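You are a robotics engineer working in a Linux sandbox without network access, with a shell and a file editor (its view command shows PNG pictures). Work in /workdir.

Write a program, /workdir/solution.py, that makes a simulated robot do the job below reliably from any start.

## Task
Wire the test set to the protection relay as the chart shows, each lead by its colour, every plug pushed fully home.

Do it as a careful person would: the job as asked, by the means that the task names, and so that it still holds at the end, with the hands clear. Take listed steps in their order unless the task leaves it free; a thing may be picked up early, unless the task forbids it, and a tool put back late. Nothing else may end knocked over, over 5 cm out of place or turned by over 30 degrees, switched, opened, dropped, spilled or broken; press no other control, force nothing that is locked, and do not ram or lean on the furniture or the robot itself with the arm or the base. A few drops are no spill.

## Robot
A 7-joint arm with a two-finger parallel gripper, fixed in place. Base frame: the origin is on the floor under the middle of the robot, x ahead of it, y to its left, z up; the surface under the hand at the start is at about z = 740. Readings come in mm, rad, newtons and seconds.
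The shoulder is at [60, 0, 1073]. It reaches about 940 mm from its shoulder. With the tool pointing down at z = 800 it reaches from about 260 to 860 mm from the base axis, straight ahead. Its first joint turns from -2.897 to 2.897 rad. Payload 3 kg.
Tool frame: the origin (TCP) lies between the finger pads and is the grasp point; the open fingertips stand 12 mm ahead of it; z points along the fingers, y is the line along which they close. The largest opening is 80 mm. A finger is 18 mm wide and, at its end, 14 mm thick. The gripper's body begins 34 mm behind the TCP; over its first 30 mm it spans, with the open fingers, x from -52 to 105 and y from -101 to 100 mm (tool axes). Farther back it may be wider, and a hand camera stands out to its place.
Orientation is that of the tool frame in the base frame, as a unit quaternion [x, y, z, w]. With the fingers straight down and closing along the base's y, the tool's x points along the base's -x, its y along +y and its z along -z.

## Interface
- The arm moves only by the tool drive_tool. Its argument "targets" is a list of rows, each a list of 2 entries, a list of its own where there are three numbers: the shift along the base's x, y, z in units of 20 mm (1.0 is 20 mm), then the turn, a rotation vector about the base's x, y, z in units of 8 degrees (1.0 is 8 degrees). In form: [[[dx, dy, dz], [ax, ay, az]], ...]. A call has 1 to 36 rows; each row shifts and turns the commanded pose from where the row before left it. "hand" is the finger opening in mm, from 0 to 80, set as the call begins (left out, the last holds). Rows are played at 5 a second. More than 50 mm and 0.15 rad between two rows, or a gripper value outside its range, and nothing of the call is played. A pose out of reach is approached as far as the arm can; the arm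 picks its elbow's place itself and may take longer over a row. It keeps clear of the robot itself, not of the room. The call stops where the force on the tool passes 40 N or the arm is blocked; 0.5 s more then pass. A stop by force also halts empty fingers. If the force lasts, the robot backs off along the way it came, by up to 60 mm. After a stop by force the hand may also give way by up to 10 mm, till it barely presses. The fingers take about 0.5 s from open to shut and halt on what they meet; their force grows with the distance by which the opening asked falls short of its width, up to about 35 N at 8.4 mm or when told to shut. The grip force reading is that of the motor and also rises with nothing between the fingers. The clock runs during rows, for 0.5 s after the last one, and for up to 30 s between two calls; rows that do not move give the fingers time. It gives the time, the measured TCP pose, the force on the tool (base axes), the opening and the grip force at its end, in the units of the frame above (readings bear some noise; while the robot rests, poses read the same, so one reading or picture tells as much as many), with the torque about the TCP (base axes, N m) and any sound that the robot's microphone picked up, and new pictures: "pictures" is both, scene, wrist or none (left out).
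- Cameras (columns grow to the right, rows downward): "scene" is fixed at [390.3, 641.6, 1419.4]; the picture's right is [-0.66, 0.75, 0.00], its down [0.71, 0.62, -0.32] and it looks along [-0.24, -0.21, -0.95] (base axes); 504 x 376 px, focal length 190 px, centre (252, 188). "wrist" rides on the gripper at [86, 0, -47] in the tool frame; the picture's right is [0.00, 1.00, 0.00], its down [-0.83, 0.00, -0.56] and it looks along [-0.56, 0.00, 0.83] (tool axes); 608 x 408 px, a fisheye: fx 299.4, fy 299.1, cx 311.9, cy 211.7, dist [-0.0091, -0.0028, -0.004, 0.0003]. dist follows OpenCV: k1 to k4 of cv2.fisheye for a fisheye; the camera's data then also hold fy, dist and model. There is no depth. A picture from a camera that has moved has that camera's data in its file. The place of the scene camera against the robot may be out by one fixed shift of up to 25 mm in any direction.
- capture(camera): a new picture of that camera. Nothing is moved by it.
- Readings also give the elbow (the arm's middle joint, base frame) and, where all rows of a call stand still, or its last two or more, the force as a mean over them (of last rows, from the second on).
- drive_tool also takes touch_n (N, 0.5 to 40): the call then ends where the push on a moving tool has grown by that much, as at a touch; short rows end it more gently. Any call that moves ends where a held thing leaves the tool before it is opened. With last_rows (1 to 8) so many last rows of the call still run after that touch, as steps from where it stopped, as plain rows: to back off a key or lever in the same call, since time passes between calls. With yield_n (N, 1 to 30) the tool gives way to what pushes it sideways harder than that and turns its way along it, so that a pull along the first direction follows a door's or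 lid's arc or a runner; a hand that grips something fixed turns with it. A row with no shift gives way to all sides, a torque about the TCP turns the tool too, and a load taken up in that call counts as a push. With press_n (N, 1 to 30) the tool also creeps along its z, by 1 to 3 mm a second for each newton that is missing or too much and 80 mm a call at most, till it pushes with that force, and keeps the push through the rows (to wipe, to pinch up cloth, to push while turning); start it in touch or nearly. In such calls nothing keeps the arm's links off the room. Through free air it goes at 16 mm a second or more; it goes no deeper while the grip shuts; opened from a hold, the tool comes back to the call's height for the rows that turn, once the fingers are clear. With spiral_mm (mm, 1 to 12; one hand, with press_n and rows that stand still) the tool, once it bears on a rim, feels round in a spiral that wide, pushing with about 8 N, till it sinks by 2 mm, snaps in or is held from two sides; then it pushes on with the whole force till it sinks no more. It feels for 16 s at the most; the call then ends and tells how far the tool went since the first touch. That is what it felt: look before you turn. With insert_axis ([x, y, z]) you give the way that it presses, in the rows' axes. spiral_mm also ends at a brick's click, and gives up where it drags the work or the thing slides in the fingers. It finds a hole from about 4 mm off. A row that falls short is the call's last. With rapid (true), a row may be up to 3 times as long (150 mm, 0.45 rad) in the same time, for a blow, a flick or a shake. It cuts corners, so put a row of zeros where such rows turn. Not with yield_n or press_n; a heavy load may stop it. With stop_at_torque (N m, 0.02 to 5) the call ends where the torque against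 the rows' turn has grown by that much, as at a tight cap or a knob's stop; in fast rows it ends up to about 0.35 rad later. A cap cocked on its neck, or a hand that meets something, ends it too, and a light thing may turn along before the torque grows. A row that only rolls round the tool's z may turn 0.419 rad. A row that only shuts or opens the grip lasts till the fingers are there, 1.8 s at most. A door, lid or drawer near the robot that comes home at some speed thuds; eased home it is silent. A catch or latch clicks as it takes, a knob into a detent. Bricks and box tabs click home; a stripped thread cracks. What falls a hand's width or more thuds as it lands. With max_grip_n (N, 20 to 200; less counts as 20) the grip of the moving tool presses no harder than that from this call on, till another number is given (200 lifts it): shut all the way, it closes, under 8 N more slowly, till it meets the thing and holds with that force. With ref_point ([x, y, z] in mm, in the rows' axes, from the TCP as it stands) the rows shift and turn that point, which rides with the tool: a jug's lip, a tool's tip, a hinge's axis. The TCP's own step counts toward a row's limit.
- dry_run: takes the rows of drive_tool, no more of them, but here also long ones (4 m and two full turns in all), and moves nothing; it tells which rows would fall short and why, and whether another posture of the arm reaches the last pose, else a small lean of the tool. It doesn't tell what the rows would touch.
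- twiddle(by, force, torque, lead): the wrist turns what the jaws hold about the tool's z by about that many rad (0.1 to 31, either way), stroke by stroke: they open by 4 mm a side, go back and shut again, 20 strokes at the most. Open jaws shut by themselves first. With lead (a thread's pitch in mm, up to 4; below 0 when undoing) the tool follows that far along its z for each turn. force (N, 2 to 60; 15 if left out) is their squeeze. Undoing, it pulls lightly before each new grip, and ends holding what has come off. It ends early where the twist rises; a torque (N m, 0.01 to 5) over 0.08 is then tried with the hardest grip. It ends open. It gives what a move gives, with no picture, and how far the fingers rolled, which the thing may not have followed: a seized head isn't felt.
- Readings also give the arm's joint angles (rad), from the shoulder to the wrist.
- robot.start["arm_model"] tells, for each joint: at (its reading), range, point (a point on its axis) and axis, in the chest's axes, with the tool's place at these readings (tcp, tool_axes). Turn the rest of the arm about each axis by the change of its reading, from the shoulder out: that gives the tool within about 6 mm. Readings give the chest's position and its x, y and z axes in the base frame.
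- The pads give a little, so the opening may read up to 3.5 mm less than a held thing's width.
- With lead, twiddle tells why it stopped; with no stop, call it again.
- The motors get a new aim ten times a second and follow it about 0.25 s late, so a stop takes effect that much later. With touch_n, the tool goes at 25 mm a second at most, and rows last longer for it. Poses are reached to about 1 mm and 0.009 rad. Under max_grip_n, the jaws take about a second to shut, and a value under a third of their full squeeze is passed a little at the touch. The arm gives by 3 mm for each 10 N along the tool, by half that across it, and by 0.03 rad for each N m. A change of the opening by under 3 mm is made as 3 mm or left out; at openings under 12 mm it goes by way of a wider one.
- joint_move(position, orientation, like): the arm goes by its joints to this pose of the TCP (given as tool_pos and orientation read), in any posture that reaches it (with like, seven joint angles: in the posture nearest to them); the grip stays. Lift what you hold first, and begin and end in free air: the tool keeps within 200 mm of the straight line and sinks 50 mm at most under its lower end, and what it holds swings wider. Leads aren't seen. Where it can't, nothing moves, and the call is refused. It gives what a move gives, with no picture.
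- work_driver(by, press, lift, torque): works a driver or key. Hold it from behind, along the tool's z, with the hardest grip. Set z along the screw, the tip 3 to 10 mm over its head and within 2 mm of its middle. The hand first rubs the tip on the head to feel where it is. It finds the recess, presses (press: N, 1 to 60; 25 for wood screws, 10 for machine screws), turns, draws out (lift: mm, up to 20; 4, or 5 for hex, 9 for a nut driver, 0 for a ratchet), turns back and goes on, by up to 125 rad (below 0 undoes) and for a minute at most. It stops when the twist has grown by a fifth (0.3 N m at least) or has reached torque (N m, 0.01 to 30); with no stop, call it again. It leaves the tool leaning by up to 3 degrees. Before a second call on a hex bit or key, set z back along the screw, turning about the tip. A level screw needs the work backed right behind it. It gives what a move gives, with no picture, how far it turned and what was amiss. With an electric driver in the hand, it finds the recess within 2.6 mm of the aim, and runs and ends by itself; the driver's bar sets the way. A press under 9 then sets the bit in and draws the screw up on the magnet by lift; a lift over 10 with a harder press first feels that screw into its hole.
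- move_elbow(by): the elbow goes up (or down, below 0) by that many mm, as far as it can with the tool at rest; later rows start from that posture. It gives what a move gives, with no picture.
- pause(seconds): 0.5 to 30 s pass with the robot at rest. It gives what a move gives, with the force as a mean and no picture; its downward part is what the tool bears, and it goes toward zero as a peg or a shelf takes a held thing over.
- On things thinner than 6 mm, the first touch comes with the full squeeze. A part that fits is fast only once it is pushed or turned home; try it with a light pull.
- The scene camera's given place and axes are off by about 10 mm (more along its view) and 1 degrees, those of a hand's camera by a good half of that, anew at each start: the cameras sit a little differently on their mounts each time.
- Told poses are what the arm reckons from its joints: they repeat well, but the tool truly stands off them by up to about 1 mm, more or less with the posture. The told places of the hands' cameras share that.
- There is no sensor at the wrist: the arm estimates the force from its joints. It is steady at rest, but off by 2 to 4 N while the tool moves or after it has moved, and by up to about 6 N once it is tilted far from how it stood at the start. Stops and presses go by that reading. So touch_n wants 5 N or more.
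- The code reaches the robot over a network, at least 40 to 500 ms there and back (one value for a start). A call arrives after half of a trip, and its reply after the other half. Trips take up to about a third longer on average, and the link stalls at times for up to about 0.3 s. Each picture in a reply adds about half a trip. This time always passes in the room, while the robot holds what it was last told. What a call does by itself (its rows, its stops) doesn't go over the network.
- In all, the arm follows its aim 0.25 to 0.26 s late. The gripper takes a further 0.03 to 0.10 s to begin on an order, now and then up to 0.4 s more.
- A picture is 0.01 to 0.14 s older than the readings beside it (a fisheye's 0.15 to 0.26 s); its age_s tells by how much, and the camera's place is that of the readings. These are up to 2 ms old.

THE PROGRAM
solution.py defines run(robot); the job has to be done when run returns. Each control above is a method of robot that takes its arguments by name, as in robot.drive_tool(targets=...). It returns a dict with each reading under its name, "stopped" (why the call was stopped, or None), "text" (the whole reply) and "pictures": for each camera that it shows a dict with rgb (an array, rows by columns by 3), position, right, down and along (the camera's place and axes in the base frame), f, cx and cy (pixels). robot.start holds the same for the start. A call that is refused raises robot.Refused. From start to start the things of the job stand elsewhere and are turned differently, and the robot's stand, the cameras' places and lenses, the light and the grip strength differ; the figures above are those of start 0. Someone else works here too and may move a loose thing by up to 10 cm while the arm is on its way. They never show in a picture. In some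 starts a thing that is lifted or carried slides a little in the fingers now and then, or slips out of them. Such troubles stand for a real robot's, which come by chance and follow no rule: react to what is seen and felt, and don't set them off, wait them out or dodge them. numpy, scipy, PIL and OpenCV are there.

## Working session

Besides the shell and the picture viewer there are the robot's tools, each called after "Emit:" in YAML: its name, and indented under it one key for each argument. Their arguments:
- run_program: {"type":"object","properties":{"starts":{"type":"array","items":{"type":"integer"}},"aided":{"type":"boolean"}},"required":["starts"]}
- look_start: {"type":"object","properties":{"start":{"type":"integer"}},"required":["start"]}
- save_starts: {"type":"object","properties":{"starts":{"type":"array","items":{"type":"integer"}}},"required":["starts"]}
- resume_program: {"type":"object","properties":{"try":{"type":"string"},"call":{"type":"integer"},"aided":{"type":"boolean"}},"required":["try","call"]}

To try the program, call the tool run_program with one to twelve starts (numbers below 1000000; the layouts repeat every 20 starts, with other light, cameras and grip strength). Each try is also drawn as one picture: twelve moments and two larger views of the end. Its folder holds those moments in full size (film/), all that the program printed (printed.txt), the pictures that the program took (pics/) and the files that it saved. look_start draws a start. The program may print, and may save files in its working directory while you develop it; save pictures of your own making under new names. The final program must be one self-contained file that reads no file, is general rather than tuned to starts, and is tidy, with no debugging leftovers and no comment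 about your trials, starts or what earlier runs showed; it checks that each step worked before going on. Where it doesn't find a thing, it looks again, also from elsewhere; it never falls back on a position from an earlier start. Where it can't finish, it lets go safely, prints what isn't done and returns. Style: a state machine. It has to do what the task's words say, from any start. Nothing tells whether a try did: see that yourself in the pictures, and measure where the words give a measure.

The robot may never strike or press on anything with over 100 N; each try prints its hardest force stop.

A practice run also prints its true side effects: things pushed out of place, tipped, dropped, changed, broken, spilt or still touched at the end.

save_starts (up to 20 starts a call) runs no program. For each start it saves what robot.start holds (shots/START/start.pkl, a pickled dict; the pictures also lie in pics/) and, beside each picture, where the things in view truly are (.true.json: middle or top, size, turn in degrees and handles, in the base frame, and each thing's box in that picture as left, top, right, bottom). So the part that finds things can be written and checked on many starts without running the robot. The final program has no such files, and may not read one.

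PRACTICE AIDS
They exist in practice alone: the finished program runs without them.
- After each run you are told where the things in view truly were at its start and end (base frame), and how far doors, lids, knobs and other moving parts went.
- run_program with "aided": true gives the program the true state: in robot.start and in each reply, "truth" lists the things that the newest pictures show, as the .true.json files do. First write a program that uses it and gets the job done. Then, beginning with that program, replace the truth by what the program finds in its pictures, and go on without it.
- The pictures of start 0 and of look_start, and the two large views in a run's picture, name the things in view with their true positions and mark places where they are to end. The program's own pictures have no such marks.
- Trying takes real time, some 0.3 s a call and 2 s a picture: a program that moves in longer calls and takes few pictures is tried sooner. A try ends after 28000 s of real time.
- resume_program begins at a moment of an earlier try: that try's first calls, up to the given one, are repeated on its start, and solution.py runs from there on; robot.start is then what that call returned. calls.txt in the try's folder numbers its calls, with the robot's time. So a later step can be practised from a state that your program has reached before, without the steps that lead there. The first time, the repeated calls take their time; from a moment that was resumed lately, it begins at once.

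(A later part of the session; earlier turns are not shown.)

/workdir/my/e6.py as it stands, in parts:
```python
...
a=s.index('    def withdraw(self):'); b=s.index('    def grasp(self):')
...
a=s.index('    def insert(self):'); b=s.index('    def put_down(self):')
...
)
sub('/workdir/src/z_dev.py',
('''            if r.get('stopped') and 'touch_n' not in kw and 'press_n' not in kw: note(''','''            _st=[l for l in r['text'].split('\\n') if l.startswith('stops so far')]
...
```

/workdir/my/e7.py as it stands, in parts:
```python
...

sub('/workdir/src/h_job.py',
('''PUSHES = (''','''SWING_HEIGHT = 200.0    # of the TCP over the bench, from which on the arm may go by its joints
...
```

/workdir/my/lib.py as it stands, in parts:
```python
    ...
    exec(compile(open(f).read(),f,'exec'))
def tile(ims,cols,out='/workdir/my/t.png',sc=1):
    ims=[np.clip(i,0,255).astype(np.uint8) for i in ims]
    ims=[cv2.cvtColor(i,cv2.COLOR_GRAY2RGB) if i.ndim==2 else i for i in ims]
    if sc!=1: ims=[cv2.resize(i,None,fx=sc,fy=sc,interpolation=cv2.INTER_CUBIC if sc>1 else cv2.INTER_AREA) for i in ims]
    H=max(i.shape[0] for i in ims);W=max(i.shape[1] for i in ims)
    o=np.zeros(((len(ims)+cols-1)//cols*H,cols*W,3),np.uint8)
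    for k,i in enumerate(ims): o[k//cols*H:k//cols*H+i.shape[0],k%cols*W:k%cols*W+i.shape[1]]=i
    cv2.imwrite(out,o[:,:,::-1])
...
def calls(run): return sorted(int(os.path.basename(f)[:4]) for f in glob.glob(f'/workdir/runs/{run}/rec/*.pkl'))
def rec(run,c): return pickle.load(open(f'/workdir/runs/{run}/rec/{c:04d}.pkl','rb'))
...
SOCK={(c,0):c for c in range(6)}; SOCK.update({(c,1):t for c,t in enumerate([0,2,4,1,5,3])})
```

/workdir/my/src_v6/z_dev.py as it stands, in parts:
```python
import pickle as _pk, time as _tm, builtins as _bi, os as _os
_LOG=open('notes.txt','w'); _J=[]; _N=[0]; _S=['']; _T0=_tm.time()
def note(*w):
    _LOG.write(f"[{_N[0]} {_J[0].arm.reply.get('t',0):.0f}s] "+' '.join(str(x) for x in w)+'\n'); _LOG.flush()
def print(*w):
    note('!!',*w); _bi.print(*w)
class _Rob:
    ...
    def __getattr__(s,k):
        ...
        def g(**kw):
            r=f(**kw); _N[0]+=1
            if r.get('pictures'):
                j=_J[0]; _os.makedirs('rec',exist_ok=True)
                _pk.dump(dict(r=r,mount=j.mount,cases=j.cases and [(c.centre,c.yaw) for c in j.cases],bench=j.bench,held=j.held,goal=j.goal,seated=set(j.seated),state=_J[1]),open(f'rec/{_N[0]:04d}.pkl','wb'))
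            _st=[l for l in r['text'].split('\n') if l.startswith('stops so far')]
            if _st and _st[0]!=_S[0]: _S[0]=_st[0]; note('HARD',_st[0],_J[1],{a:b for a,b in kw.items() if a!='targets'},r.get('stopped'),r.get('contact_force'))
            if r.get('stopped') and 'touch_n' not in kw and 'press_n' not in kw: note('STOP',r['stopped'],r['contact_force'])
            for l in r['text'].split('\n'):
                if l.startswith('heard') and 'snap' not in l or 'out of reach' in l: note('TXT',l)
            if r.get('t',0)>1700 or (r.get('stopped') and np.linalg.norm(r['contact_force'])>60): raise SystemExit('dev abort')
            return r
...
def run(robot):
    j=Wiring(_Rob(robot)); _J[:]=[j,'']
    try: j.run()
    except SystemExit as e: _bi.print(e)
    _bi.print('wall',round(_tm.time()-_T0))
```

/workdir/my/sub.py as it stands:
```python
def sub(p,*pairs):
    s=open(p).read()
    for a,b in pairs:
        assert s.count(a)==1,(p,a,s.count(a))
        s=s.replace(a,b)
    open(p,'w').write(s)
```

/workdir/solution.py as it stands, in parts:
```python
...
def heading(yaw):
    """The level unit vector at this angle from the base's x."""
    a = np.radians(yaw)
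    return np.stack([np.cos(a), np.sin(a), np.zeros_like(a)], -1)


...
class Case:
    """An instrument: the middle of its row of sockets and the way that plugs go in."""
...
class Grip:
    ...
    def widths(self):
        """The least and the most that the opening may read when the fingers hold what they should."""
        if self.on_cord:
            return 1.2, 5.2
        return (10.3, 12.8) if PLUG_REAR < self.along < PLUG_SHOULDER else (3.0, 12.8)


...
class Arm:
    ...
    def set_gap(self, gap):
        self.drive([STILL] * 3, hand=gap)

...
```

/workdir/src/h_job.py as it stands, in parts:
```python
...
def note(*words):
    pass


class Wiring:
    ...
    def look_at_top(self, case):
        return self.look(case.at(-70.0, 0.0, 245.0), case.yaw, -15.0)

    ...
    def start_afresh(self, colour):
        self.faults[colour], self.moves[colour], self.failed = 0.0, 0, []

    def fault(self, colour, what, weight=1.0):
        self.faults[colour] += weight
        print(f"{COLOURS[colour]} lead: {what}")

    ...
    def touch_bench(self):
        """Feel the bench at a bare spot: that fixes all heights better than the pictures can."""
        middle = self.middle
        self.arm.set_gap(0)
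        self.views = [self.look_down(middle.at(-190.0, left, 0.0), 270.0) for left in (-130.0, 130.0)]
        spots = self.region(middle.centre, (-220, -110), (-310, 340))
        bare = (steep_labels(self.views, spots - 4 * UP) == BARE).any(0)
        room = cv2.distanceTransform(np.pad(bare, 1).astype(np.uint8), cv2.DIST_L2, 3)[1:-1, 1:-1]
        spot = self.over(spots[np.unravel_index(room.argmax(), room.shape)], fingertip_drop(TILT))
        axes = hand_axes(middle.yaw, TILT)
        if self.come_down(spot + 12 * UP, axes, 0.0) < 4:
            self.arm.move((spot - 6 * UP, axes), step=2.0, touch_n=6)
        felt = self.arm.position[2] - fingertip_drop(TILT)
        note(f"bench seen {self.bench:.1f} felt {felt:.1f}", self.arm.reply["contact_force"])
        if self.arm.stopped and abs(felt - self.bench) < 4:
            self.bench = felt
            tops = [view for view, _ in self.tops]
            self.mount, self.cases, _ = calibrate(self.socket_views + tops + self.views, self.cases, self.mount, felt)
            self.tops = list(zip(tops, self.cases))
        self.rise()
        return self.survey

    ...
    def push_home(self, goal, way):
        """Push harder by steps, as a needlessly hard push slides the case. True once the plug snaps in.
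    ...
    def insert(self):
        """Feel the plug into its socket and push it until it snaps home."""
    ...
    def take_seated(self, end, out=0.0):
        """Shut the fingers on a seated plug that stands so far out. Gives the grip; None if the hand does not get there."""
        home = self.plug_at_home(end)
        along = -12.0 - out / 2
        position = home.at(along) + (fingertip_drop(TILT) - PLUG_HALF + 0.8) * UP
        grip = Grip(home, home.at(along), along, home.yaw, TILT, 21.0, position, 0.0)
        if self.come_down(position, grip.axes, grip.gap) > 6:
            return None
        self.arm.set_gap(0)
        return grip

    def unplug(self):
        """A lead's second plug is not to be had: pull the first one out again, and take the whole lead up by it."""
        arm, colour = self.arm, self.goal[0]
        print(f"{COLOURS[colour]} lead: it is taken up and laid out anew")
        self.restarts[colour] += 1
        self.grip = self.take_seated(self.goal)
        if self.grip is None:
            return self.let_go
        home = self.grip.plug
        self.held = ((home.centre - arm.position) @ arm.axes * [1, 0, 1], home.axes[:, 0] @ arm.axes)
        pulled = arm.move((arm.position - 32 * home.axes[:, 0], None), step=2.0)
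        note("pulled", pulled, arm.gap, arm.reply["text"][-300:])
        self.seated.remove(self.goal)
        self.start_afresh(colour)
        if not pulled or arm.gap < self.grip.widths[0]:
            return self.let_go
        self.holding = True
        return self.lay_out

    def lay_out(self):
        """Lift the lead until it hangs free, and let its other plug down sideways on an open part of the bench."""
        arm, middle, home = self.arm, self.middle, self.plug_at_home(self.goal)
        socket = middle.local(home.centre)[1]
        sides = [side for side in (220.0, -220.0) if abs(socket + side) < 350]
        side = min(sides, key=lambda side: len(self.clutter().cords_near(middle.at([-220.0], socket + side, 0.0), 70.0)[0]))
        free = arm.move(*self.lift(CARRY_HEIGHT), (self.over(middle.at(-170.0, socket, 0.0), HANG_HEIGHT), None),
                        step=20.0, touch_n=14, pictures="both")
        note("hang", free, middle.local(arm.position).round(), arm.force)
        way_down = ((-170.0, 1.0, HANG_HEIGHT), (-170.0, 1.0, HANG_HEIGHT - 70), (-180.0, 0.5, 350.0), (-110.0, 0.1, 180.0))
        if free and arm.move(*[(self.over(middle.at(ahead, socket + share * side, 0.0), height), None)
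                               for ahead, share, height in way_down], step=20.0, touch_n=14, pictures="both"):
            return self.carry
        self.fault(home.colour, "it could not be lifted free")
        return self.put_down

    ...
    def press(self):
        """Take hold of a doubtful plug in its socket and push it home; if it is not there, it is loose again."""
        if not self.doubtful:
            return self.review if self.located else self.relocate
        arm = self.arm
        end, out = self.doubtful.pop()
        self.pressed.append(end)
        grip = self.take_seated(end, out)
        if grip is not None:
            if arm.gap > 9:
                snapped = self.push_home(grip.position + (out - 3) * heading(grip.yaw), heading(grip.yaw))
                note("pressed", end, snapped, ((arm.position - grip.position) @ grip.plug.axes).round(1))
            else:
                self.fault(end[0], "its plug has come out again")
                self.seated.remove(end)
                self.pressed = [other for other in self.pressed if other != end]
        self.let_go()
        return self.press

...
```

```bash
cd /workdir && cat > my/e8.py <<'E'
import sys; sys.path.insert(0,'/workdir/my')
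from sub import sub
sub('/workdir/src/h_job.py',
('''        """Shut the fingers on a seated plug that stands so far out. Gives the grip; None if the hand does not get there."""
''','''        """Shut the fingers on a seated plug that stands so far out. Gives the grip, or None if that fails."""
'''),
('''        self.arm.set_gap(0)
        return grip
''','''        self.arm.set_gap(0)
        if self.arm.gap > 9:
            return grip
        self.fault(home.colour, "its plug has come out again")
        self.seated.remove(end)
        self.pressed = [other for other in self.pressed if other != end]
        return None
'''),
('''        self.seated.remove(self.goal)
        self.start_afresh(colour)
        if not pulled or arm.gap < self.grip.widths[0]:
            return self.let_go
        self.holding = True
''','''        if not pulled or arm.gap < self.grip.widths[0]:
            return self.let_go
        self.seated.remove(self.goal)
        self.start_afresh(colour)
        self.holding = True
'''),
('''            if arm.gap > 9:
                snapped = self.push_home(grip.position + (out - 3) * heading(grip.yaw), heading(grip.yaw))
                note("pressed", end, snapped, ((arm.position - grip.position) @ grip.plug.axes).round(1))
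            else:
                self.fault(end[0], "its plug has come out again")
                self.seated.remove(end)
                self.pressed = [other for other in self.pressed if other != end]
''','''            snapped = self.push_home(grip.position + (out - 3) * heading(grip.yaw), heading(grip.yaw))
            note("pressed", end, snapped, ((arm.position - grip.position) @ grip.plug.axes).round(1))
'''),
('''        """Take hold of a doubtful plug in its socket and push it home; if it is not there, it is loose again."""
''','''        """Take hold of a doubtful plug in its socket and push it home; if it is not there, it counts as loose again."""
'''),
(', touch_n=14, pictures="both")\n        note("hang"',', touch_n=14)\n        note("hang"'),
('touch_n=14, pictures="both"):','touch_n=14):'))
sub('/workdir/src/z_dev.py',
('''            r=f(**kw); _N[0]+=1
''','''            if k=='drive_tool' and _J[1] in _SHOOT and not kw.get('pictures'): kw['pictures']='both' if _J[1]=='lay_out' else 'wrist'
            r=f(**kw); _N[0]+=1
'''),
('_T0=_tm.time()\n','_T0=_tm.time(); _SHOOT=("carry","insert","lay_out","unplug"); _END=[1900]\n'),
("r.get('t',0)>1700 or","r.get('t',0)>_END[0] or"),
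('''    try: j.run()
''','''    if robot.start['t']>1: _resume(j)
    try: j.run()
'''))
E
python3 my/e8.py
cat > my/mkresume.py <<'E'
# usage: mkresume.py run call "python statements on j"  -> appends the resume hook to solution.py
from lib import *
run,c=sys.argv[1],int(sys.argv[2]); d=rec(run,max(x for x in calls(run) if x<=c))
s=f'''
def _resume(j):
    j.mount=np.array({d['mount'].tolist()}); j.cases=[Case(np.array(a),b) for a,b in {[(a.tolist(),float(b)) for a,b in d['cases']]}]
    j.bench={float(d['bench'])}; j.seated={set(d['seated'])!r} or set(); j.sockets={SOCK!r}
    def search():
        j.tops=[(j.look_at_top(c),c) for c in j.cases]
        {sys.argv[3]}
        return j.survey
    j.search=search
'''
open('/workdir/solution.py','a').write(s); print(s)
E
sh my/build.sh && cd my && python3 mkresume.py 017_start47 139 "j.faults[3]=5.0; _END[0]=800" && cd .. && python3 -c "import solution" && cd my && python3 t27.py 4 017_start47 2>&1 | tail -20
```

```text
def _resume(j):
    j.mount=np.array([2.9127014084155105, 1.423727246729529, -0.5975260543660228, -0.4482296385044057, 0.2693580807146777, -1.0079280921843536]); j.cases=[Case(np.array(a),b) for a,b in [([609.3004013675629, 100.72959622461389, 785.1853058155982], 0.0377839350181269), ([609.7488455737328, -178.99171498971745, 785.1853058155982], 0.1798209514837325)]]
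    j.bench=740.1910235738344; j.seated={(0, 1), (5, 0), (0, 0), (5, 1), (3, 0)} or set(); j.sockets={(0, 0): 0, (1, 0): 1, (2, 0): 2, (3, 0): 3, (4, 0): 4, (5, 0): 5, (0, 1): 0, (1, 1): 2, (2, 1): 4, (3, 1): 1, (4, 1): 5, (5, 1): 3}
    def search():
        j.tops=[(j.look_at_top(c),c) for c in j.cases]
        j.faults[3]=5.0; _END[0]=800
        return j.survey
    j.search=search

017_start47 18 moved False
    red(-113,-8,1,0.94) red(-112,-53,2,0.94) yellow(-88,270,-6,0.85) yellow(-82,315,-6,0.85) blue(-110,-128,-4,0.95) blue(-114,-172,-4,0.94) black(-84,131,39,0.85) black(-96,162,29,0.84) green(-148,-275,16,0.94) green(-160,-232,16,0.93) white(-62,33,9,0.90) white(-63,75,8,0.89)
    ['red', 'white', 'black', 'yellow', 'blue', 'green'] [0.  0.  2.  2.4 0.  2.3] [[3, 5]]
  -> look_closely red [-112.  -53.  -39.] (0, 1) 0.1 True -10.0 0 12.0 0.0
017_start47 34 moved False
    red(-91,16,12,0.90) yellow(-83,314,-6,0.86) yellow(-87,270,-6,0.86) blue(-113,-173,-4,0.95) blue(-110,-128,-4,0.94) black(-96,162,29,0.83) black(-85,131,39,0.83) green(-160,-232,16,0.94) green(-147,-276,16,0.93) white(-63,33,9,0.91) white(-63,75,7,0.90)
  -> look_closely red [-91.  16. -38.] (0, 0) 1.7 True -13.0 0 12.0 0.0
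017_start47 51 moved False
    yellow(-82,315,-6,0.85) yellow(-87,270,-6,0.84) blue(-113,-173,-4,0.94) blue(-110,-128,-4,0.93) black(-84,131,39,0.84) black(-95,162,29,0.83) green(-160,-232,16,0.94) green(-148,-275,16,0.93) white(-63,41,14,0.89) white(-63,75,6,0.88)
    ['white', 'black', 'yellow', 'blue', 'green'] [0.  2.  2.3 0.  2.2] [[3, 0], [3, 5], [5, 0]]
  -> look_closely white [-63.  41. -38.] (5, 0) 0.3 True -10.0 0 12.0 0.0
017_start47 66 moved False
    yellow(-82,315,-6,0.84) yellow(-87,270,-6,0.84) blue(-110,-128,-4,0.94) blue(-113,-173,-4,0.94) black(-84,131,39,0.84) black(-96,162,29,0.82) green(-160,-232,16,0.93) green(-148,-276,16,0.93) white(-43,81,-1,0.92)
  -> look_closely white [-43.  81. -38.] (5, 1) 9.7 False -26.0 -8 12.0 0.0
  rest [-110.   80.  -39.] 0 2.1 0.4 0.5
```

```bash
cd /workdir && cp -r src my/src_v7 && wc -l src/*.py && cat my/build.sh && tail -60 solution.py
```

```text
  101 src/a_head.py
   69 src/b_view.py
  147 src/c_cases.py
  344 src/d_plugs.py
   67 src/e_chart.py
  279 src/f_grasp.py
   58 src/f_plan.py
   98 src/g_arm.py
  627 src/h_job.py
   30 src/z_collect.py
   36 src/z_dev.py
 1856 total
cd /workdir/src; cat [a-h]_*.py z_dev.py > ../solution.py; python3 -m py_compile ../solution.py
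        if self.holding:
            self.put_down()
            self.let_go()
        self.rise(250.0)
        missing = [f"{name} lead at the {CASE_NAMES[which]}" for colour, name in enumerate(COLOURS)
                   for which in (TEST_SET, RELAY) if (colour, which) not in self.seated]
        if missing:
            print("Not done:", "; ".join(missing) + (f" ({self.problem})" if self.problem else ""))
        else:
            print("All six leads are wired as the chart shows, every plug home.")
        return None


def run(robot):
    Wiring(robot).run()

import pickle as _pk, time as _tm, builtins as _bi, os as _os
_LOG=open('notes.txt','w'); _J=[]; _N=[0]; _S=['']; _T0=_tm.time(); _SHOOT=("carry","insert","lay_out","unplug"); _END=[1900]
def note(*w):
    _LOG.write(f"[{_N[0]} {_J[0].arm.reply.get('t',0):.0f}s] "+' '.join(str(x) for x in w)+'\n'); _LOG.flush()
def print(*w):
    note('!!',*w); _bi.print(*w)
class _Rob:
    def __init__(s,r): s._r=r
    def __getattr__(s,k):
        f=getattr(s._r,k)
        if k in('start','Refused'): return f
        def g(**kw):
            if k=='drive_tool' and _J[1] in _SHOOT and not kw.get('pictures'): kw['pictures']='both' if _J[1]=='lay_out' else 'wrist'
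            r=f(**kw); _N[0]+=1
            if r.get('pictures'):
                j=_J[0]; _os.makedirs('rec',exist_ok=True)
                _pk.dump(dict(r=r,mount=j.mount,cases=j.cases and [(c.centre,c.yaw) for c in j.cases],bench=j.bench,held=j.held,goal=j.goal,seated=set(j.seated),state=_J[1]),open(f'rec/{_N[0]:04d}.pkl','wb'))
            _st=[l for l in r['text'].split('\n') if l.startswith('stops so far')]
            if _st and _st[0]!=_S[0]: _S[0]=_st[0]; note('HARD',_st[0],_J[1],{a:b for a,b in kw.items() if a!='targets'},r.get('stopped'),r.get('contact_force'))
            if r.get('stopped') and 'touch_n' not in kw and 'press_n' not in kw: note('STOP',r['stopped'],r['contact_force'])
            for l in r['text'].split('\n'):
                if l.startswith('heard') and 'snap' not in l or 'out of reach' in l: note('TXT',l)
            if r.get('t',0)>_END[0] or (r.get('stopped') and np.linalg.norm(r['contact_force'])>60): raise SystemExit('dev abort')
            return r
        return g
_n0=note
def note(*w):
    if len(w)==1 and hasattr(Wiring,str(w[0])): _J[1]=w[0]
    _n0(*w)
def run(robot):
    j=Wiring(_Rob(robot)); _J[:]=[j,'']
    if robot.start['t']>1: _resume(j)
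    try: j.run()
    except SystemExit as e: _bi.print(e)
    _bi.print('wall',round(_tm.time()-_T0))

def _resume(j):
    j.mount=np.array([2.9127014084155105, 1.423727246729529, -0.5975260543660228, -0.4482296385044057, 0.2693580807146777, -1.0079280921843536]); j.cases=[Case(np.array(a),b) for a,b in [([609.3004013675629, 100.72959622461389, 785.1853058155982], 0.0377839350181269), ([609.7488455737328, -178.99171498971745, 785.1853058155982], 0.1798209514837325)]]
    j.bench=740.1910235738344; j.seated={(0, 1), (5, 0), (0, 0), (5, 1), (3, 0)} or set(); j.sockets={(0, 0): 0, (1, 0): 1, (2, 0): 2, (3, 0): 3, (4, 0): 4, (5, 0): 5, (0, 1): 0, (1, 1): 2, (2, 1): 4, (3, 1): 1, (4, 1): 5, (5, 1): 3}
    def search():
        j.tops=[(j.look_at_top(c),c) for c in j.cases]
        j.faults[3]=5.0; _END[0]=800
        return j.survey
    j.search=search
```

```bash
cd /workdir && cat src/h_job.py
```

```text
# ---------------------------------------------------------------- the job

TEST_SET, RELAY = 0, 1
CASE_NAMES = ("test set", "relay")
LEADS = range(len(COLOURS))
MAX_STATES = 700
CLEAR_HEIGHT = 110.0    # of the TCP over the bench, at which the fingers are above the cases
CARRY_HEIGHT = 88.0     # of a carried plug over the bench: above the seated ones
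SWING_HEIGHT = 200.0    # of the TCP over the bench, from which on the arm may go by its joints
HANG_HEIGHT = 540.0     # of a held plug over the bench, at which its lead hangs free
PUSHES = (17.0, 23.0, 27.0, 30.0, 30.0)     # N


def note(*words):
    pass


class Wiring:
    """The state machine. Each state is a method that does one step, checks it and returns the next state."""

    def __init__(self, robot):
        self.arm = Arm(robot)
        self.mount = np.zeros(6)
        self.bench = BENCH_Z
        self.cases = None
        self.calibrations = 0
        self.socket_views = []
        self.tops = []              # for each case a view of its top and its place at that time
        self.located = False        # the cases were measured, and nothing has been touched since
        self.sockets = {}           # (colour, case) -> socket index
        self.seated = set()         # (colour, case)
        self.faults = [0.0] * len(COLOURS)
        self.moves = [0] * len(COLOURS)
        self.restarts = [0] * len(COLOURS)
        self.patience = 8.0         # faults after which a lead is left until the others are done
        self.failed = []            # places at which a grip came to nothing
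        self.doubtful = []          # seated plugs that are to be pressed again
        self.pressed = []           # those that have been
        self.views = []
        self.loose = []
        self.grip = None
        self.goal = None            # (colour, case) of the plug in work
        self.holding = False
        self.held = None            # the held plug's middle and axis in the tool's frame
        self.problem = None

    def run(self):
        state = self.search
        for _ in range(MAX_STATES):
            note(state.__name__)
            state = state()
            if state is None:
                return
        self.problem = "it took too many steps"
        self.finish()

    # ------------------------------------------------------------ looking

    @property
    def middle(self):
        return between(*self.cases)

    def look(self, camera, yaw, tilt, **options):
        """A picture with the camera at this place, which is well above the cases."""
        axes = hand_axes(yaw, tilt)
        position = camera - axes @ CAMERA_PLACE
        position[:2] *= min(1.0, 790.0 / np.linalg.norm(position[:2]))
        self.rise()
        if self.arm.posture_astray() and self.gain_height():
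            note("swing", np.round(self.arm.reply["joint angles"], 2), self.arm.position.round())
            self.arm.swing_to(self.over(position, max(position[2] - self.bench, SWING_HEIGHT)), axes)
        return View(self.arm.picture_from((position, axes), **options), self.mount)

    def look_down(self, spot, height):
        view = self.look(self.over(spot, height), self.middle.yaw, -15.0)
        view.labels = label_pixels(view, self.cases, (self.arm.position, self.arm.axes), self.arm.gap)
        return view

    def look_at_top(self, case):
        return self.look(case.at(-70.0, 0.0, 245.0), case.yaw, -15.0)

    def over(self, point, height):
        """The place at this height over the bench that lies straight above or below a point."""
        return np.array([point[0], point[1], self.bench + height])

    def rise(self, height=CLEAR_HEIGHT):
        if self.arm.position[2] < self.bench + height - 5:
            self.arm.move((self.over(self.arm.position, height), None), step=30.0)

    def gain_height(self):
        """Get the hand into free air from an awkward posture: straight up, leaning outward, or away from the robot's body."""
        arm = self.arm
        for lean, out in 2 * ((0.0, 0.0), (25.0, 0.0), (0.0, 70.0)):
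            if arm.position[2] > self.bench + SWING_HEIGHT - 10:
                break
            outward = heading(bearing(arm.position))
            if not out:
                leaning = Rotation.from_rotvec(lean * np.cross(outward, UP), degrees=True).as_matrix() @ arm.axes
                arm.move((self.over(arm.position, SWING_HEIGHT), leaning), step=15.0, touch_n=15)
            elif np.linalg.norm(arm.position[:2]) < 450:
                arm.move((arm.position + out * outward, None), step=15.0, touch_n=15)
                arm.raise_elbow()
        return arm.position[2] > self.bench + CASE_HEIGHT + 60

    def region(self, centre, ahead, left):
        """A grid of points at the height of a lying plug, round a centre."""
        ahead, left = np.meshgrid(np.arange(*ahead, 2.0), np.arange(*left, 2.0), indexing="ij")
        return Case(centre, self.middle.yaw).at(ahead, left, self.bench + PLUG_HALF - centre[2])

    def clutter(self):
        seated = [self.plug_at_home(end) for end in self.seated]
        return Clutter(self.views, self.loose, seated, self.cases, self.bench, self.failed, self.moves)

    def plug_at_home(self, end):
        return seated_plug(end[0], self.cases[end[1]], self.sockets[end])

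    def open_ends(self, colour):
        return [(colour, which) for which in (TEST_SET, RELAY) if (colour, which) not in self.seated]

    def seated_end(self, colour):
        return next((self.plug_at_home(end) for end in self.seated if end[0] == colour), None)

    def partner(self, plug):
        """The other plug of the same lead, if it is known."""
        return self.seated_end(plug.colour) or next((p for p in self.loose if p.colour == plug.colour and p is not plug), None)

    def start_afresh(self, colour):
        self.faults[colour], self.moves[colour], self.failed = 0.0, 0, []

    def fault(self, colour, what, weight=1.0):
        self.faults[colour] += weight
        print(f"{COLOURS[colour]} lead: {what}")

    # ------------------------------------------------------------ getting to know the bench

    def search(self):
        """Find both instruments, from the start's picture or by looking round."""
        test_set = find_test_set(View(self.arm.reply["pictures"]["wrist"], self.mount))
        start = bearing(self.arm.position)
        for reach, yaw in product((360.0, 460.0), sorted(range(-80, 81, 40), key=lambda y: abs(y - start))):
            if test_set is None:
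                test_set = find_test_set(self.look(self.over(reach * heading(yaw), 290.0), yaw, 15.0, hand=80))
            if test_set is not None:
                for left in (-140.0, -280.0, 140.0):
                    view = self.look(test_set.at(-220.0, left, 200.0), test_set.yaw, 12.0, hand=80)
                    test_set = find_test_set(view) or test_set
                    relay = find_relay(view, test_set)
                    if relay is not None:
                        self.cases = [test_set, relay]
                        return self.calibrate
                test_set = None
        self.problem = "the test set and the relay were not found"
        return self.finish

    def calibrate(self):
        """See the sockets with the hand turned in several ways; that gives their places and the camera's."""
        self.calibrations += 1
        self.socket_views = []
        for which, left, turn, tilt in ((0, -70, 30, 28), (0, 70, -30, 5), (1, 0, 0, 30), (1, 70, -30, 10), (1, -70, 30, 0)):
            camera = self.cases[which].at(-130.0 - 10 * self.calibrations, left, 105.0 if tilt > 20 else 135.0)
            self.socket_views.append(self.look(camera, self.cases[which].yaw + turn, tilt))
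        mount, cases, error = calibrate(self.socket_views, self.cases, self.mount)
        note(mount.round(2), error)
        if error < 0.8:
            self.mount, self.cases = mount, cases
            self.bench = cases[0].centre[2] - SOCKET_HEIGHT
            self.tops = [(self.look_at_top(case), case) for case in cases]
            return self.read_chart
        if self.calibrations < 4:
            return self.search
        self.problem = "the sockets could not be measured"
        return self.finish

    def read_chart(self):
        """The chart names a relay terminal for each colour; on the test set a lead goes to the ring of its colour."""
        middle, relay = self.middle, self.cases[RELAY]
        numerals = relay_numerals(self.socket_views[2], relay)
        for ahead, left in ((-50, 0), (-90, 0), (-50, -80), (-50, 80), (-130, 0)):
            view = self.look(middle.at(ahead, left, 220.0), middle.yaw, 45.0)
            terminals = match_numerals(chart_numerals(view, middle.yaw), numerals)
            if terminals is not None:
                for colour, terminal in enumerate(terminals):
                    self.sockets[colour, TEST_SET], self.sockets[colour, RELAY] = colour, terminal
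                print("chart:", ", ".join(f"{name} to {t + 1}" for name, t in zip(COLOURS, terminals)))
                return self.touch_bench
            numerals = relay_numerals(self.look(relay.at(-150.0 + ahead / 5, left / 4, 105.0), relay.yaw, 30.0), relay)
        self.problem = "the chart could not be read"
        return self.finish

    def touch_bench(self):
        """Feel the bench at a bare spot: that fixes all heights better than the pictures can."""
        middle = self.middle
        self.arm.set_gap(0)
        self.views = [self.look_down(middle.at(-190.0, left, 0.0), 270.0) for left in (-130.0, 130.0)]
        spots = self.region(middle.centre, (-220, -110), (-310, 340))
        bare = (steep_labels(self.views, spots - 4 * UP) == BARE).any(0)
        room = cv2.distanceTransform(np.pad(bare, 1).astype(np.uint8), cv2.DIST_L2, 3)[1:-1, 1:-1]
        spot = self.over(spots[np.unravel_index(room.argmax(), room.shape)], fingertip_drop(TILT))
        axes = hand_axes(middle.yaw, TILT)
        if self.come_down(spot + 12 * UP, axes, 0.0) < 4:
            self.arm.move((spot - 6 * UP, axes), step=2.0, touch_n=6)
        felt = self.arm.position[2] - fingertip_drop(TILT)
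        note(f"bench seen {self.bench:.1f} felt {felt:.1f}", self.arm.reply["contact_force"])
        if self.arm.stopped and abs(felt - self.bench) < 4:
            self.bench = felt
            tops = [view for view, _ in self.tops]
            self.mount, self.cases, _ = calibrate(self.socket_views + tops + self.views, self.cases, self.mount, felt)
            self.tops = list(zip(tops, self.cases))
        self.rise()
        return self.survey

    def relocate(self):
        """Find both cases again by the look of their tops: they are not fixed to the bench."""
        self.cases = list(self.cases)
        for which, top in enumerate(self.tops):
            for _ in range(3):
                before = self.cases[which]
                self.cases[which] = find_again(self.look_at_top(before), before, *top) or before
                note(which, top[1].local(self.cases[which].centre).round(1), round(self.cases[which].yaw - top[1].yaw, 1))
                if np.abs(self.cases[which].corners() - before.corners()).max() < 6:
                    break
        self.located = True
        return self.survey

    # ------------------------------------------------------------ choosing the next plug

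    def survey(self):
        """Look over the bench for the loose plugs, and check that the cases stand where they did."""
        wanted = [c for c in LEADS if self.open_ends(c) and self.faults[c] < self.patience]
        if not wanted:
            return self.inspect if self.located else self.relocate
        middle = self.middle
        region = self.region(middle.centre, (-WORK_DEPTH, CASE_DEPTH), (-WORK_HALF_WIDTH, WORK_HALF_WIDTH))
        first = [(-160, 260), (-195, 0), (-240, -240)][::1 if middle.local(self.arm.position)[1] > 0 else -1]
        aside = 25.0 * heading(137.0 * sum(self.faults))
        self.views = []
        for places in (first, [(-130, -130), (-300, 130)], [(-70, 380), (-110, 130), (-320, -130), (-100, -360)]):
            self.views += [self.look_down(middle.at(ahead, left, 0.0) + aside * (places is not first), 270.0)
                           for ahead, left in places]
            if places is first and not self.located and self.cases_moved():
                return self.relocate
            self.loose = [plug for c in wanted for plug in find_plugs(self.views, c, region, len(self.open_ends(c)))]
            if len(self.loose) == sum(len(self.open_ends(c)) for c in wanted):
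                break
        self.loose += self.hidden_plugs(wanted)
        if self.loose:
            return self.choose
        for colour in wanted:
            self.fault(colour, "it is not to be seen", 3.0)
        return self.survey

    def cases_moved(self):
        for which, case in enumerate(self.cases):
            free = [index for end, index in self.sockets.items() if end[1] == which and end not in self.seated]
            if free and has_moved(self.views, case, free, which == TEST_SET):
                return True
        return False

    def hidden_plugs(self, colours):
        """A plug that cannot be seen is taken to lie where its cord is lost from sight."""
        hidden = []
        for colour in colours:
            known = [plug for plug in self.loose + [self.seated_end(colour)] if plug and plug.colour == colour]
            if len(known) == 1:
                cord = trace_cord(self.views, known[0], self.bench, CORD_LENGTH)
                way = bearing(cord[-1] - cord[max(len(cord) - 6, 0)])
                hidden.append(Plug(colour, cord[-1] + (CORD_LENGTH + 35 - CORD_STEP * len(cord)) * heading(way), way))
        return hidden

    def choose(self):
        """Go on with a lead that is begun, or take up the next; pick the plug to take and the socket that it goes to."""
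        note(" ".join(f"{COLOURS[p.colour]}({self.middle.local(p.centre)[0]:.0f},{self.middle.local(p.centre)[1]:.0f},{wrap(p.yaw - self.middle.yaw):.0f},{p.match:.2f})" for p in self.loose))
        begun = [plug.colour for plug in self.loose if len(self.open_ends(plug.colour)) == 1]
        if begun:
            colour = min(begun, key=lambda c: self.faults[c] // 4)
            if self.faults[colour] >= 5 and self.restarts[colour] < 3:
                self.goal = next(end for end in self.seated if end[0] == colour)
                return self.unplug
        else:
            drapes = [Drape([self.plug_at_home((c, which)) for which in (TEST_SET, RELAY)], self.middle) for c in LEADS]
            colour = next_lead(self.loose, drapes, [c for c in LEADS if not self.open_ends(c)], self.covered_leads())
        clutter = self.clutter()
        plugs = [plug for plug in self.loose if plug.colour == colour]
        choices = []
        for plug in plugs:
            for grip, end in product(clutter.grips(plug, self.partner(plug))[:1], self.open_ends(colour)):
                trouble = sum(second_trouble(plug, self.plug_at_home(end), other) for other in plugs if other is not plug)
< truncated lines 289-352 >
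...80.0), (-40.0, 40.0), (0.0, 0.0))):
            ahead, left, _ = middle.local(arm.position)
            near, height = middle.at(max(ahead, -80.0), left, 0.0), arm.position[2] - self.bench
            limit = 10 + 2 * attempt
            arm.move((self.over(arm.position, max(height, 70.0)), None),
                     (self.over(near, max(height, CLEAR_HEIGHT + 10)), None), step=15.0, touch_n=limit)
            if not arm.stopped:
                arm.set_gap(80)
                arm.move((self.over(near, 210.0), None), step=15.0, touch_n=limit)
                if not arm.stopped:
                    return
            note("hooked", (arm.force @ middle.axes).round(1), middle.local(arm.position).round(), arm.reply["stopped"][:70])
            slack, height = arm.position + np.clip(3 * arm.force, -25, 25), arm.position[2] - self.bench
            if height < 68:
                arm.move((self.over((2 * arm.position + slack) / 3, height), None), step=3.0, touch_n=limit)
            else:
                slack = self.over(slack + middle.axes[:, :2] @ aside, min(height, CLEAR_HEIGHT))
                arm.move((slack, None), step=10.0, touch_n=limit, hand=20)

    def grasp(self):
        """Come down round the plug or its cord, shut, and check the width of what is held."""
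        arm, grip, plug = self.arm, self.grip, self.grip.plug
        short = self.come_down(grip.position, grip.axes, grip.gap)
        note("short", round(short, 1), "gap", arm.gap, arm.reply["contact_force"])
        if short > 5.5:
            self.fault(plug.colour, "the hand met something on its way down")
            self.failed.append(grip.point)
            self.withdraw()
            return self.survey
        arm.set_gap(0)
        note("shut", arm.gap)
        if not grip.widths[0] < arm.gap < grip.widths[1]:
            self.fault(plug.colour, f"the fingers shut to {arm.gap:.0f} mm, not on the lead alone")
            self.failed.append(grip.point)
            return self.let_go
        self.holding = True
        if not grip.direct:
            return self.put_down
        # Heights are seen less well than places, so a plug that seems barely raised is taken to lie flat.
        trust = 0.0 if plug.centre[2] < self.bench + PLUG_HALF + 1.8 and abs(plug.pitch) < 3 else 0.7
        pinch = grip.point - (1 - trust) * (grip.point[2] - self.bench - PLUG_HALF) * UP
        way = frame(grip.yaw, trust * plug.pitch)[:, 0]
        self.held = ((pinch - grip.along * way - arm.position) @ arm.axes * [1, 0, 1], way @ arm.axes)
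        return self.carry

    def pose_for(self, centre, yaw):
        """The tool's pose that brings the held plug's middle to this place, the plug level if the hand can lean so."""
        middle, way = self.held
        axes = hand_axes(yaw, np.clip(np.degrees(np.arctan2(way[2], -way[0])), *SEATING_TILTS))
        return centre - axes @ middle, axes

    def allowed_pull(self):
        """How hard the held lead may be pulled (N): gently at first, harder once it has been caught."""
        return min(11.0 + 1.5 * self.faults[self.grip.plug.colour], 22.0)

    def lift(self, height):
        """Draw the held plug out from under cords. Gives the poses that then take it up and away from the cases."""
        arm, grip, middle = self.arm, self.grip, self.middle
        if grip.pull_back:
            raised = arm.position + 6 * UP
            arm.move((raised, None), (raised - grip.pull_back * heading(grip.plug.yaw), None), step=6.0, touch_n=10)
            grip.pull_back = 0.0
        position = self.over(arm.position, height)
        too_near = middle.local(position)[0] + 85
        return [(position, None)] + [(position - too_near * middle.axes[:, 0], None)] * bool(too_near > 0)

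    def overhead(self, position, tether):
        """The place above this one at which a lead that is seated at one end hangs free of the bench, yet is not taut."""
        span = np.linalg.norm((position - tether.centre)[:2])
        height = SOCKET_HEIGHT + np.sqrt(max((CORD_LENGTH - 75) ** 2 - span ** 2, 0.0))
        return self.over(position, np.clip(height, position[2] - self.bench, 320.0))

    def carry(self):
        """Bring the plug over the seated ones and down in front of its socket.

        A lead's second plug goes high, so that its cord is lifted over the other leads and does not sweep them along.
        """
        arm, home = self.arm, self.plug_at_home(self.goal)
        above = self.pose_for(home.at(-45.0) + (CARRY_HEIGHT - SOCKET_HEIGHT) * UP, home.yaw)
        height, tether, arrived = above[0][2] - self.bench, self.seated_end(home.colour), False
        if tether is not None and self.faults[home.colour] < 2:
            start = self.lift(height)
            high = [(self.overhead(position, tether), above[1]) for position in (start[-1][0], above[0])]
            arrived = arm.move(*start, *high, above, step=20.0, touch_n=9)
            note("high", arrived, self.middle.local(arm.position).round(), arm.reply["contact_force"])
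        arrived = ((arrived or arm.move(*self.lift(height), above, step=20.0, touch_n=self.allowed_pull()))
                   and arm.move(self.pose_for(home.at(-27.0), home.yaw), step=5.0, touch_n=12))
        note("gap", arm.gap, arm.reply["contact_force"])
        if arm.gap < self.grip.widths[0]:
            self.fault(home.colour, "the plug slipped in the fingers")
            return self.put_down if arm.gap > 1.2 else self.let_go
        if not arrived:
            self.fault(home.colour, "the plug could not be brought to its socket")
            return self.put_down
        return self.insert

    def push_home(self, goal, way):
        """Push harder by steps, as a needlessly hard push slides the case. True once the plug snaps in.

        goal: the TCP's place at which it would be home.
        """
        for force in PUSHES:
            if not -16 < (self.arm.position - goal) @ way < 7:
                break
            if self.arm.push(way, force):
                note("force", force)
                return True
        return False

    def insert(self):
        """Feel the plug into its socket and push it until it snaps home."""
        arm, home = self.arm, self.plug_at_home(self.goal)
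        goal, axes = self.pose_for(home.centre, home.yaw)
        way = heading(home.yaw)
        arm.move(*[(goal - left * way, axes) for left in (21.0, 13.0, 0.0)], step=(3.0, 1.4, 3.5), touch_n=6)
        first = (arm.position - goal) @ home.axes
        snapped = arm.heard("snap")
        if (arm.position - goal) @ way < -14:
            snapped = arm.push(way, PUSHES[0], spiral_mm=6) or snapped
            note("spiral", ((arm.position - goal) @ home.axes).round(1), (arm.force @ home.axes).round(1), arm.reply["stopped"])
        snapped = snapped or self.push_home(goal, way)
        depth = (arm.position - goal) @ way
        note("touch", first.round(1), "end", ((arm.position - goal) @ home.axes).round(1), "snap", snapped, "gap", arm.gap, arm.reply["contact_force"])
        if snapped and depth > -13:
            self.seated.add(self.goal)
            self.start_afresh(home.colour)
            return self.let_go
        self.fault(home.colour, "the plug did not go home")
        arm.move((arm.position - max(depth + 34, 10) * way, None), step=5.0)
        return self.put_down

    def put_down(self):
        """Lay the held plug on a free spot, or drag it there by its cord."""
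        arm, grip = self.arm, self.grip
        colour = grip.plug.colour
        target, yaw = self.clutter().resting_place(grip, arm.position, self.partner(grip.plug))
        note("to", self.middle.local(target).round(), round(yaw - self.middle.yaw))
        axes = hand_axes(yaw, grip.tilt)
        lowest = self.bench + 1.5 + fingertip_drop(grip.tilt)
        position = target + axes[:, 2] * (lowest - target[2]) / axes[2, 2]
        if grip.on_cord:
            arm.move((arm.position + 15 * UP, None), ((arm.position + position) / 2 + 40 * UP, axes),
                     (position + 15 * UP, axes), step=10.0, touch_n=self.allowed_pull())
        else:
            short_hop = arm.position[2] < self.bench + 40 and np.linalg.norm(position - arm.position) < 100
            height = 55.0 if short_hop else CARRY_HEIGHT
            arm.move(*self.lift(height), (self.over(position, height), axes),
                     (position + 25 * UP, axes), step=15.0, touch_n=self.allowed_pull())
        note("left", (arm.position - position).round(), arm.gap, arm.reply["contact_force"])
        if grip.on_cord and arm.stopped and np.linalg.norm((arm.position - position)[:2]) > 40:
            self.fault(colour, "its cord could not be drawn away")
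            self.failed.append(grip.point)
        slack = arm.position + np.clip(1.5 * arm.force, -14, 14)
        arm.move((self.over(slack, lowest - self.bench), None), step=5.0, touch_n=6)
        self.moves[colour] += 1
        self.faults[colour] += 0.5 * (self.moves[colour] > 3)
        return self.let_go

    def let_go(self):
        """Open the fingers, draw them back from a panel that they are close to, and leave."""
        arm = self.arm
        arm.set_gap(max(arm.gap + 9.5, 14.0))
        self.holding = False
        for case in self.cases:
            if case.distance(arm.position) < 20:
                arm.move((arm.position - (24 - case.distance(arm.position)) * heading(case.yaw), None), step=4.0, touch_n=10)
        self.withdraw()
        return self.survey

    def take_seated(self, end, out=0.0):
        """Shut the fingers on a seated plug that stands so far out. Gives the grip, or None if that fails."""
        home = self.plug_at_home(end)
        along = -12.0 - out / 2
        position = home.at(along) + (fingertip_drop(TILT) - PLUG_HALF + 0.8) * UP
        grip = Grip(home, home.at(along), along, home.yaw, TILT, 21.0, position, 0.0)
        if self.come_down(position, grip.axes, grip.gap) > 6:
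            return None
        self.arm.set_gap(0)
        if self.arm.gap > 9:
            return grip
        self.fault(home.colour, "its plug has come out again")
        self.seated.remove(end)
        self.pressed = [other for other in self.pressed if other != end]
        return None

    def unplug(self):
        """A lead's second plug is not to be had: pull the first one out again, and take the whole lead up by it."""
        arm, colour = self.arm, self.goal[0]
        print(f"{COLOURS[colour]} lead: it is taken up and laid out anew")
        self.restarts[colour] += 1
        self.grip = self.take_seated(self.goal)
        if self.grip is None:
            return self.let_go
        home = self.grip.plug
        self.held = ((home.centre - arm.position) @ arm.axes * [1, 0, 1], home.axes[:, 0] @ arm.axes)
        pulled = arm.move((arm.position - 32 * home.axes[:, 0], None), step=2.0)
        note("pulled", pulled, arm.gap, arm.reply["text"][-300:])
        if not pulled or arm.gap < self.grip.widths[0]:
            return self.let_go
        self.seated.remove(self.goal)
        self.start_afresh(colour)
        self.holding = True
        return self.lay_out

    def lay_out(self):
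        """Lift the lead until it hangs free, and let its other plug down sideways on an open part of the bench."""
        arm, middle, home = self.arm, self.middle, self.plug_at_home(self.goal)
        socket = middle.local(home.centre)[1]
        sides = [side for side in (220.0, -220.0) if abs(socket + side) < 350]
        side = min(sides, key=lambda side: len(self.clutter().cords_near(middle.at([-220.0], socket + side, 0.0), 70.0)[0]))
        free = arm.move(*self.lift(CARRY_HEIGHT), (self.over(middle.at(-170.0, socket, 0.0), HANG_HEIGHT), None),
                        step=20.0, touch_n=14)
        note("hang", free, middle.local(arm.position).round(), arm.force)
        way_down = ((-170.0, 1.0, HANG_HEIGHT), (-170.0, 1.0, HANG_HEIGHT - 70), (-180.0, 0.5, 350.0), (-110.0, 0.1, 180.0))
        if free and arm.move(*[(self.over(middle.at(ahead, socket + share * side, 0.0), height), None)
                               for ahead, share, height in way_down], step=20.0, touch_n=14):
            return self.carry
        self.fault(home.colour, "it could not be lifted free")
        return self.put_down

    # ------------------------------------------------------------ the end

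    def inspect(self):
        """Look along both rows from above, and note the plugs that are not plainly home."""
        self.doubtful = []
        for which, case in enumerate(self.cases):
            views = [self.look_down(case.at(-50.0, left, 0.0), 200.0) for left in (55.0, -55.0)]
            for end in sorted(end for end in self.seated if end[1] == which):
                home = self.plug_at_home(end)
                fit = fit_plug(views, home, np.array([[*home.axes[:, 0], 0, 0], [*home.axes[:, 1], 0, 0]]), [0.05, 0.5])
                out = (home.centre - fit.centre) @ home.axes[:, 0]
                note(end, round(out, 1), round(fit.match, 2))
                most_out, least_match = ((1.5, 0.7), (4.0, 0.3), (np.inf, 0.0))[min(self.pressed.count(end), 2)]
                if out > most_out or fit.match < least_match:
                    self.doubtful.append((end, float(np.clip(out, 0.0, 6.0))))
        return self.press

    def press(self):
        """Take hold of a doubtful plug in its socket and push it home; if it is not there, it counts as loose again."""
        if not self.doubtful:
            return self.review if self.located else self.relocate
        arm = self.arm
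        end, out = self.doubtful.pop()
        self.pressed.append(end)
        grip = self.take_seated(end, out)
        if grip is not None:
            snapped = self.push_home(grip.position + (out - 3) * heading(grip.yaw), heading(grip.yaw))
            note("pressed", end, snapped, ((arm.position - grip.position) @ grip.plug.axes).round(1))
        self.let_go()
        return self.press

    def review(self):
        """Go back to the leads that are not done, unless they have failed too often."""
        self.patience = 20.0
        if any(self.open_ends(c) and self.faults[c] < self.patience for c in LEADS):
            self.failed = []
            return self.survey
        return self.finish

    def finish(self):
        """Leave the hand empty and clear of the work, and say what is not done."""
        if self.holding:
            self.put_down()
            self.let_go()
        self.rise(250.0)
        missing = [f"{name} lead at the {CASE_NAMES[which]}" for colour, name in enumerate(COLOURS)
                   for which in (TEST_SET, RELAY) if (colour, which) not in self.seated]
        if missing:
            print("Not done:", "; ".join(missing) + (f" ({self.problem})" if self.problem else ""))
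        else:
            print("All six leads are wired as the chart shows, every plug home.")
        return None


def run(robot):
    Wiring(robot).run()
```

Emit:
resume_program:
  try: "017_start47"
  call: 139

```text
start 47: the program ran to its end; ended at 804 s after 90 calls; force stops 0; side effects: none; picture: runs/018_start47/film.png
truly, at the start (base frame, mm): red test lead middle [357.0, -74.0, 743.0]; red plug middle [498.0, -48.0, 746.0], turned -89.0 degrees; red plug middle [499.0, -93.0, 746.0], turned -89.0 degrees; yellow test lead middle [385.0, 268.0, 743.0]; yellow plug middle [528.0, 275.0, 746.0], turned -96.0 degrees; yellow plug middle [523.0, 230.0, 746.0], turned -96.0 degrees; blue test lead middle [358.0, -180.0, 743.0]; blue plug middle [501.0, -168.0, 746.0], turned -94.0 degrees; blue plug middle [498.0, -212.0, 746.0], turned -94.0 degrees; black test lead middle [399.0, 35.0, 744.0]; black plug middle [515.0, 123.0, 746.0], turned -61.0 degrees; black plug middle [526.0, 92.0, 746.0], turned -51.0 degrees; green test lead middle [321.0, -332.0, 743.0]; green plug middle [451.0, -272.0, 746.0], turned -74.0 degrees; green plug middle [463.0, -315.0, 746.0], turned -74.0 degrees; white test lead middle [407.0, 5.0, 743.0]
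truly, at the end (base frame, mm): red test lead middle [479.0, 52.0, 760.0]; red plug middle [597.0, 195.0, 785.0], turned -90.0 degrees; red plug middle [597.0, -85.0, 785.0], turned -90.0 degrees; yellow test lead middle [498.0, -2.0, 771.0]; yellow plug middle [598.0, -161.0, 785.0], turned -90.0 degrees; yellow plug middle [597.0, 157.0, 785.0], turned -90.0 degrees; blue test lead middle [433.0, -242.0, 754.0]; blue plug middle [521.0, -148.0, 746.0], turned -74.0 degrees; blue plug middle [597.0, -237.0, 785.0], turned -90.0 degrees; black test lead middle [469.0, -20.0, 759.0]; black plug middle [597.0, 81.0, 785.0], turned -90.0 degrees; black plug middle [597.0, -123.0, 785.0], turned -90.0 degrees; green test lead middle [321.0, -332.0, 743.0]; green plug middle [451.0, -272.0, 746.0], turned -74.0 degrees; green plug middle [463.0, -315.0, 746.0], turned -74.0 degrees; white test lead middle [486.0, -90.0, 766.0]
black lead: it is taken up and laid out anew
dev abort
wall 1582
```

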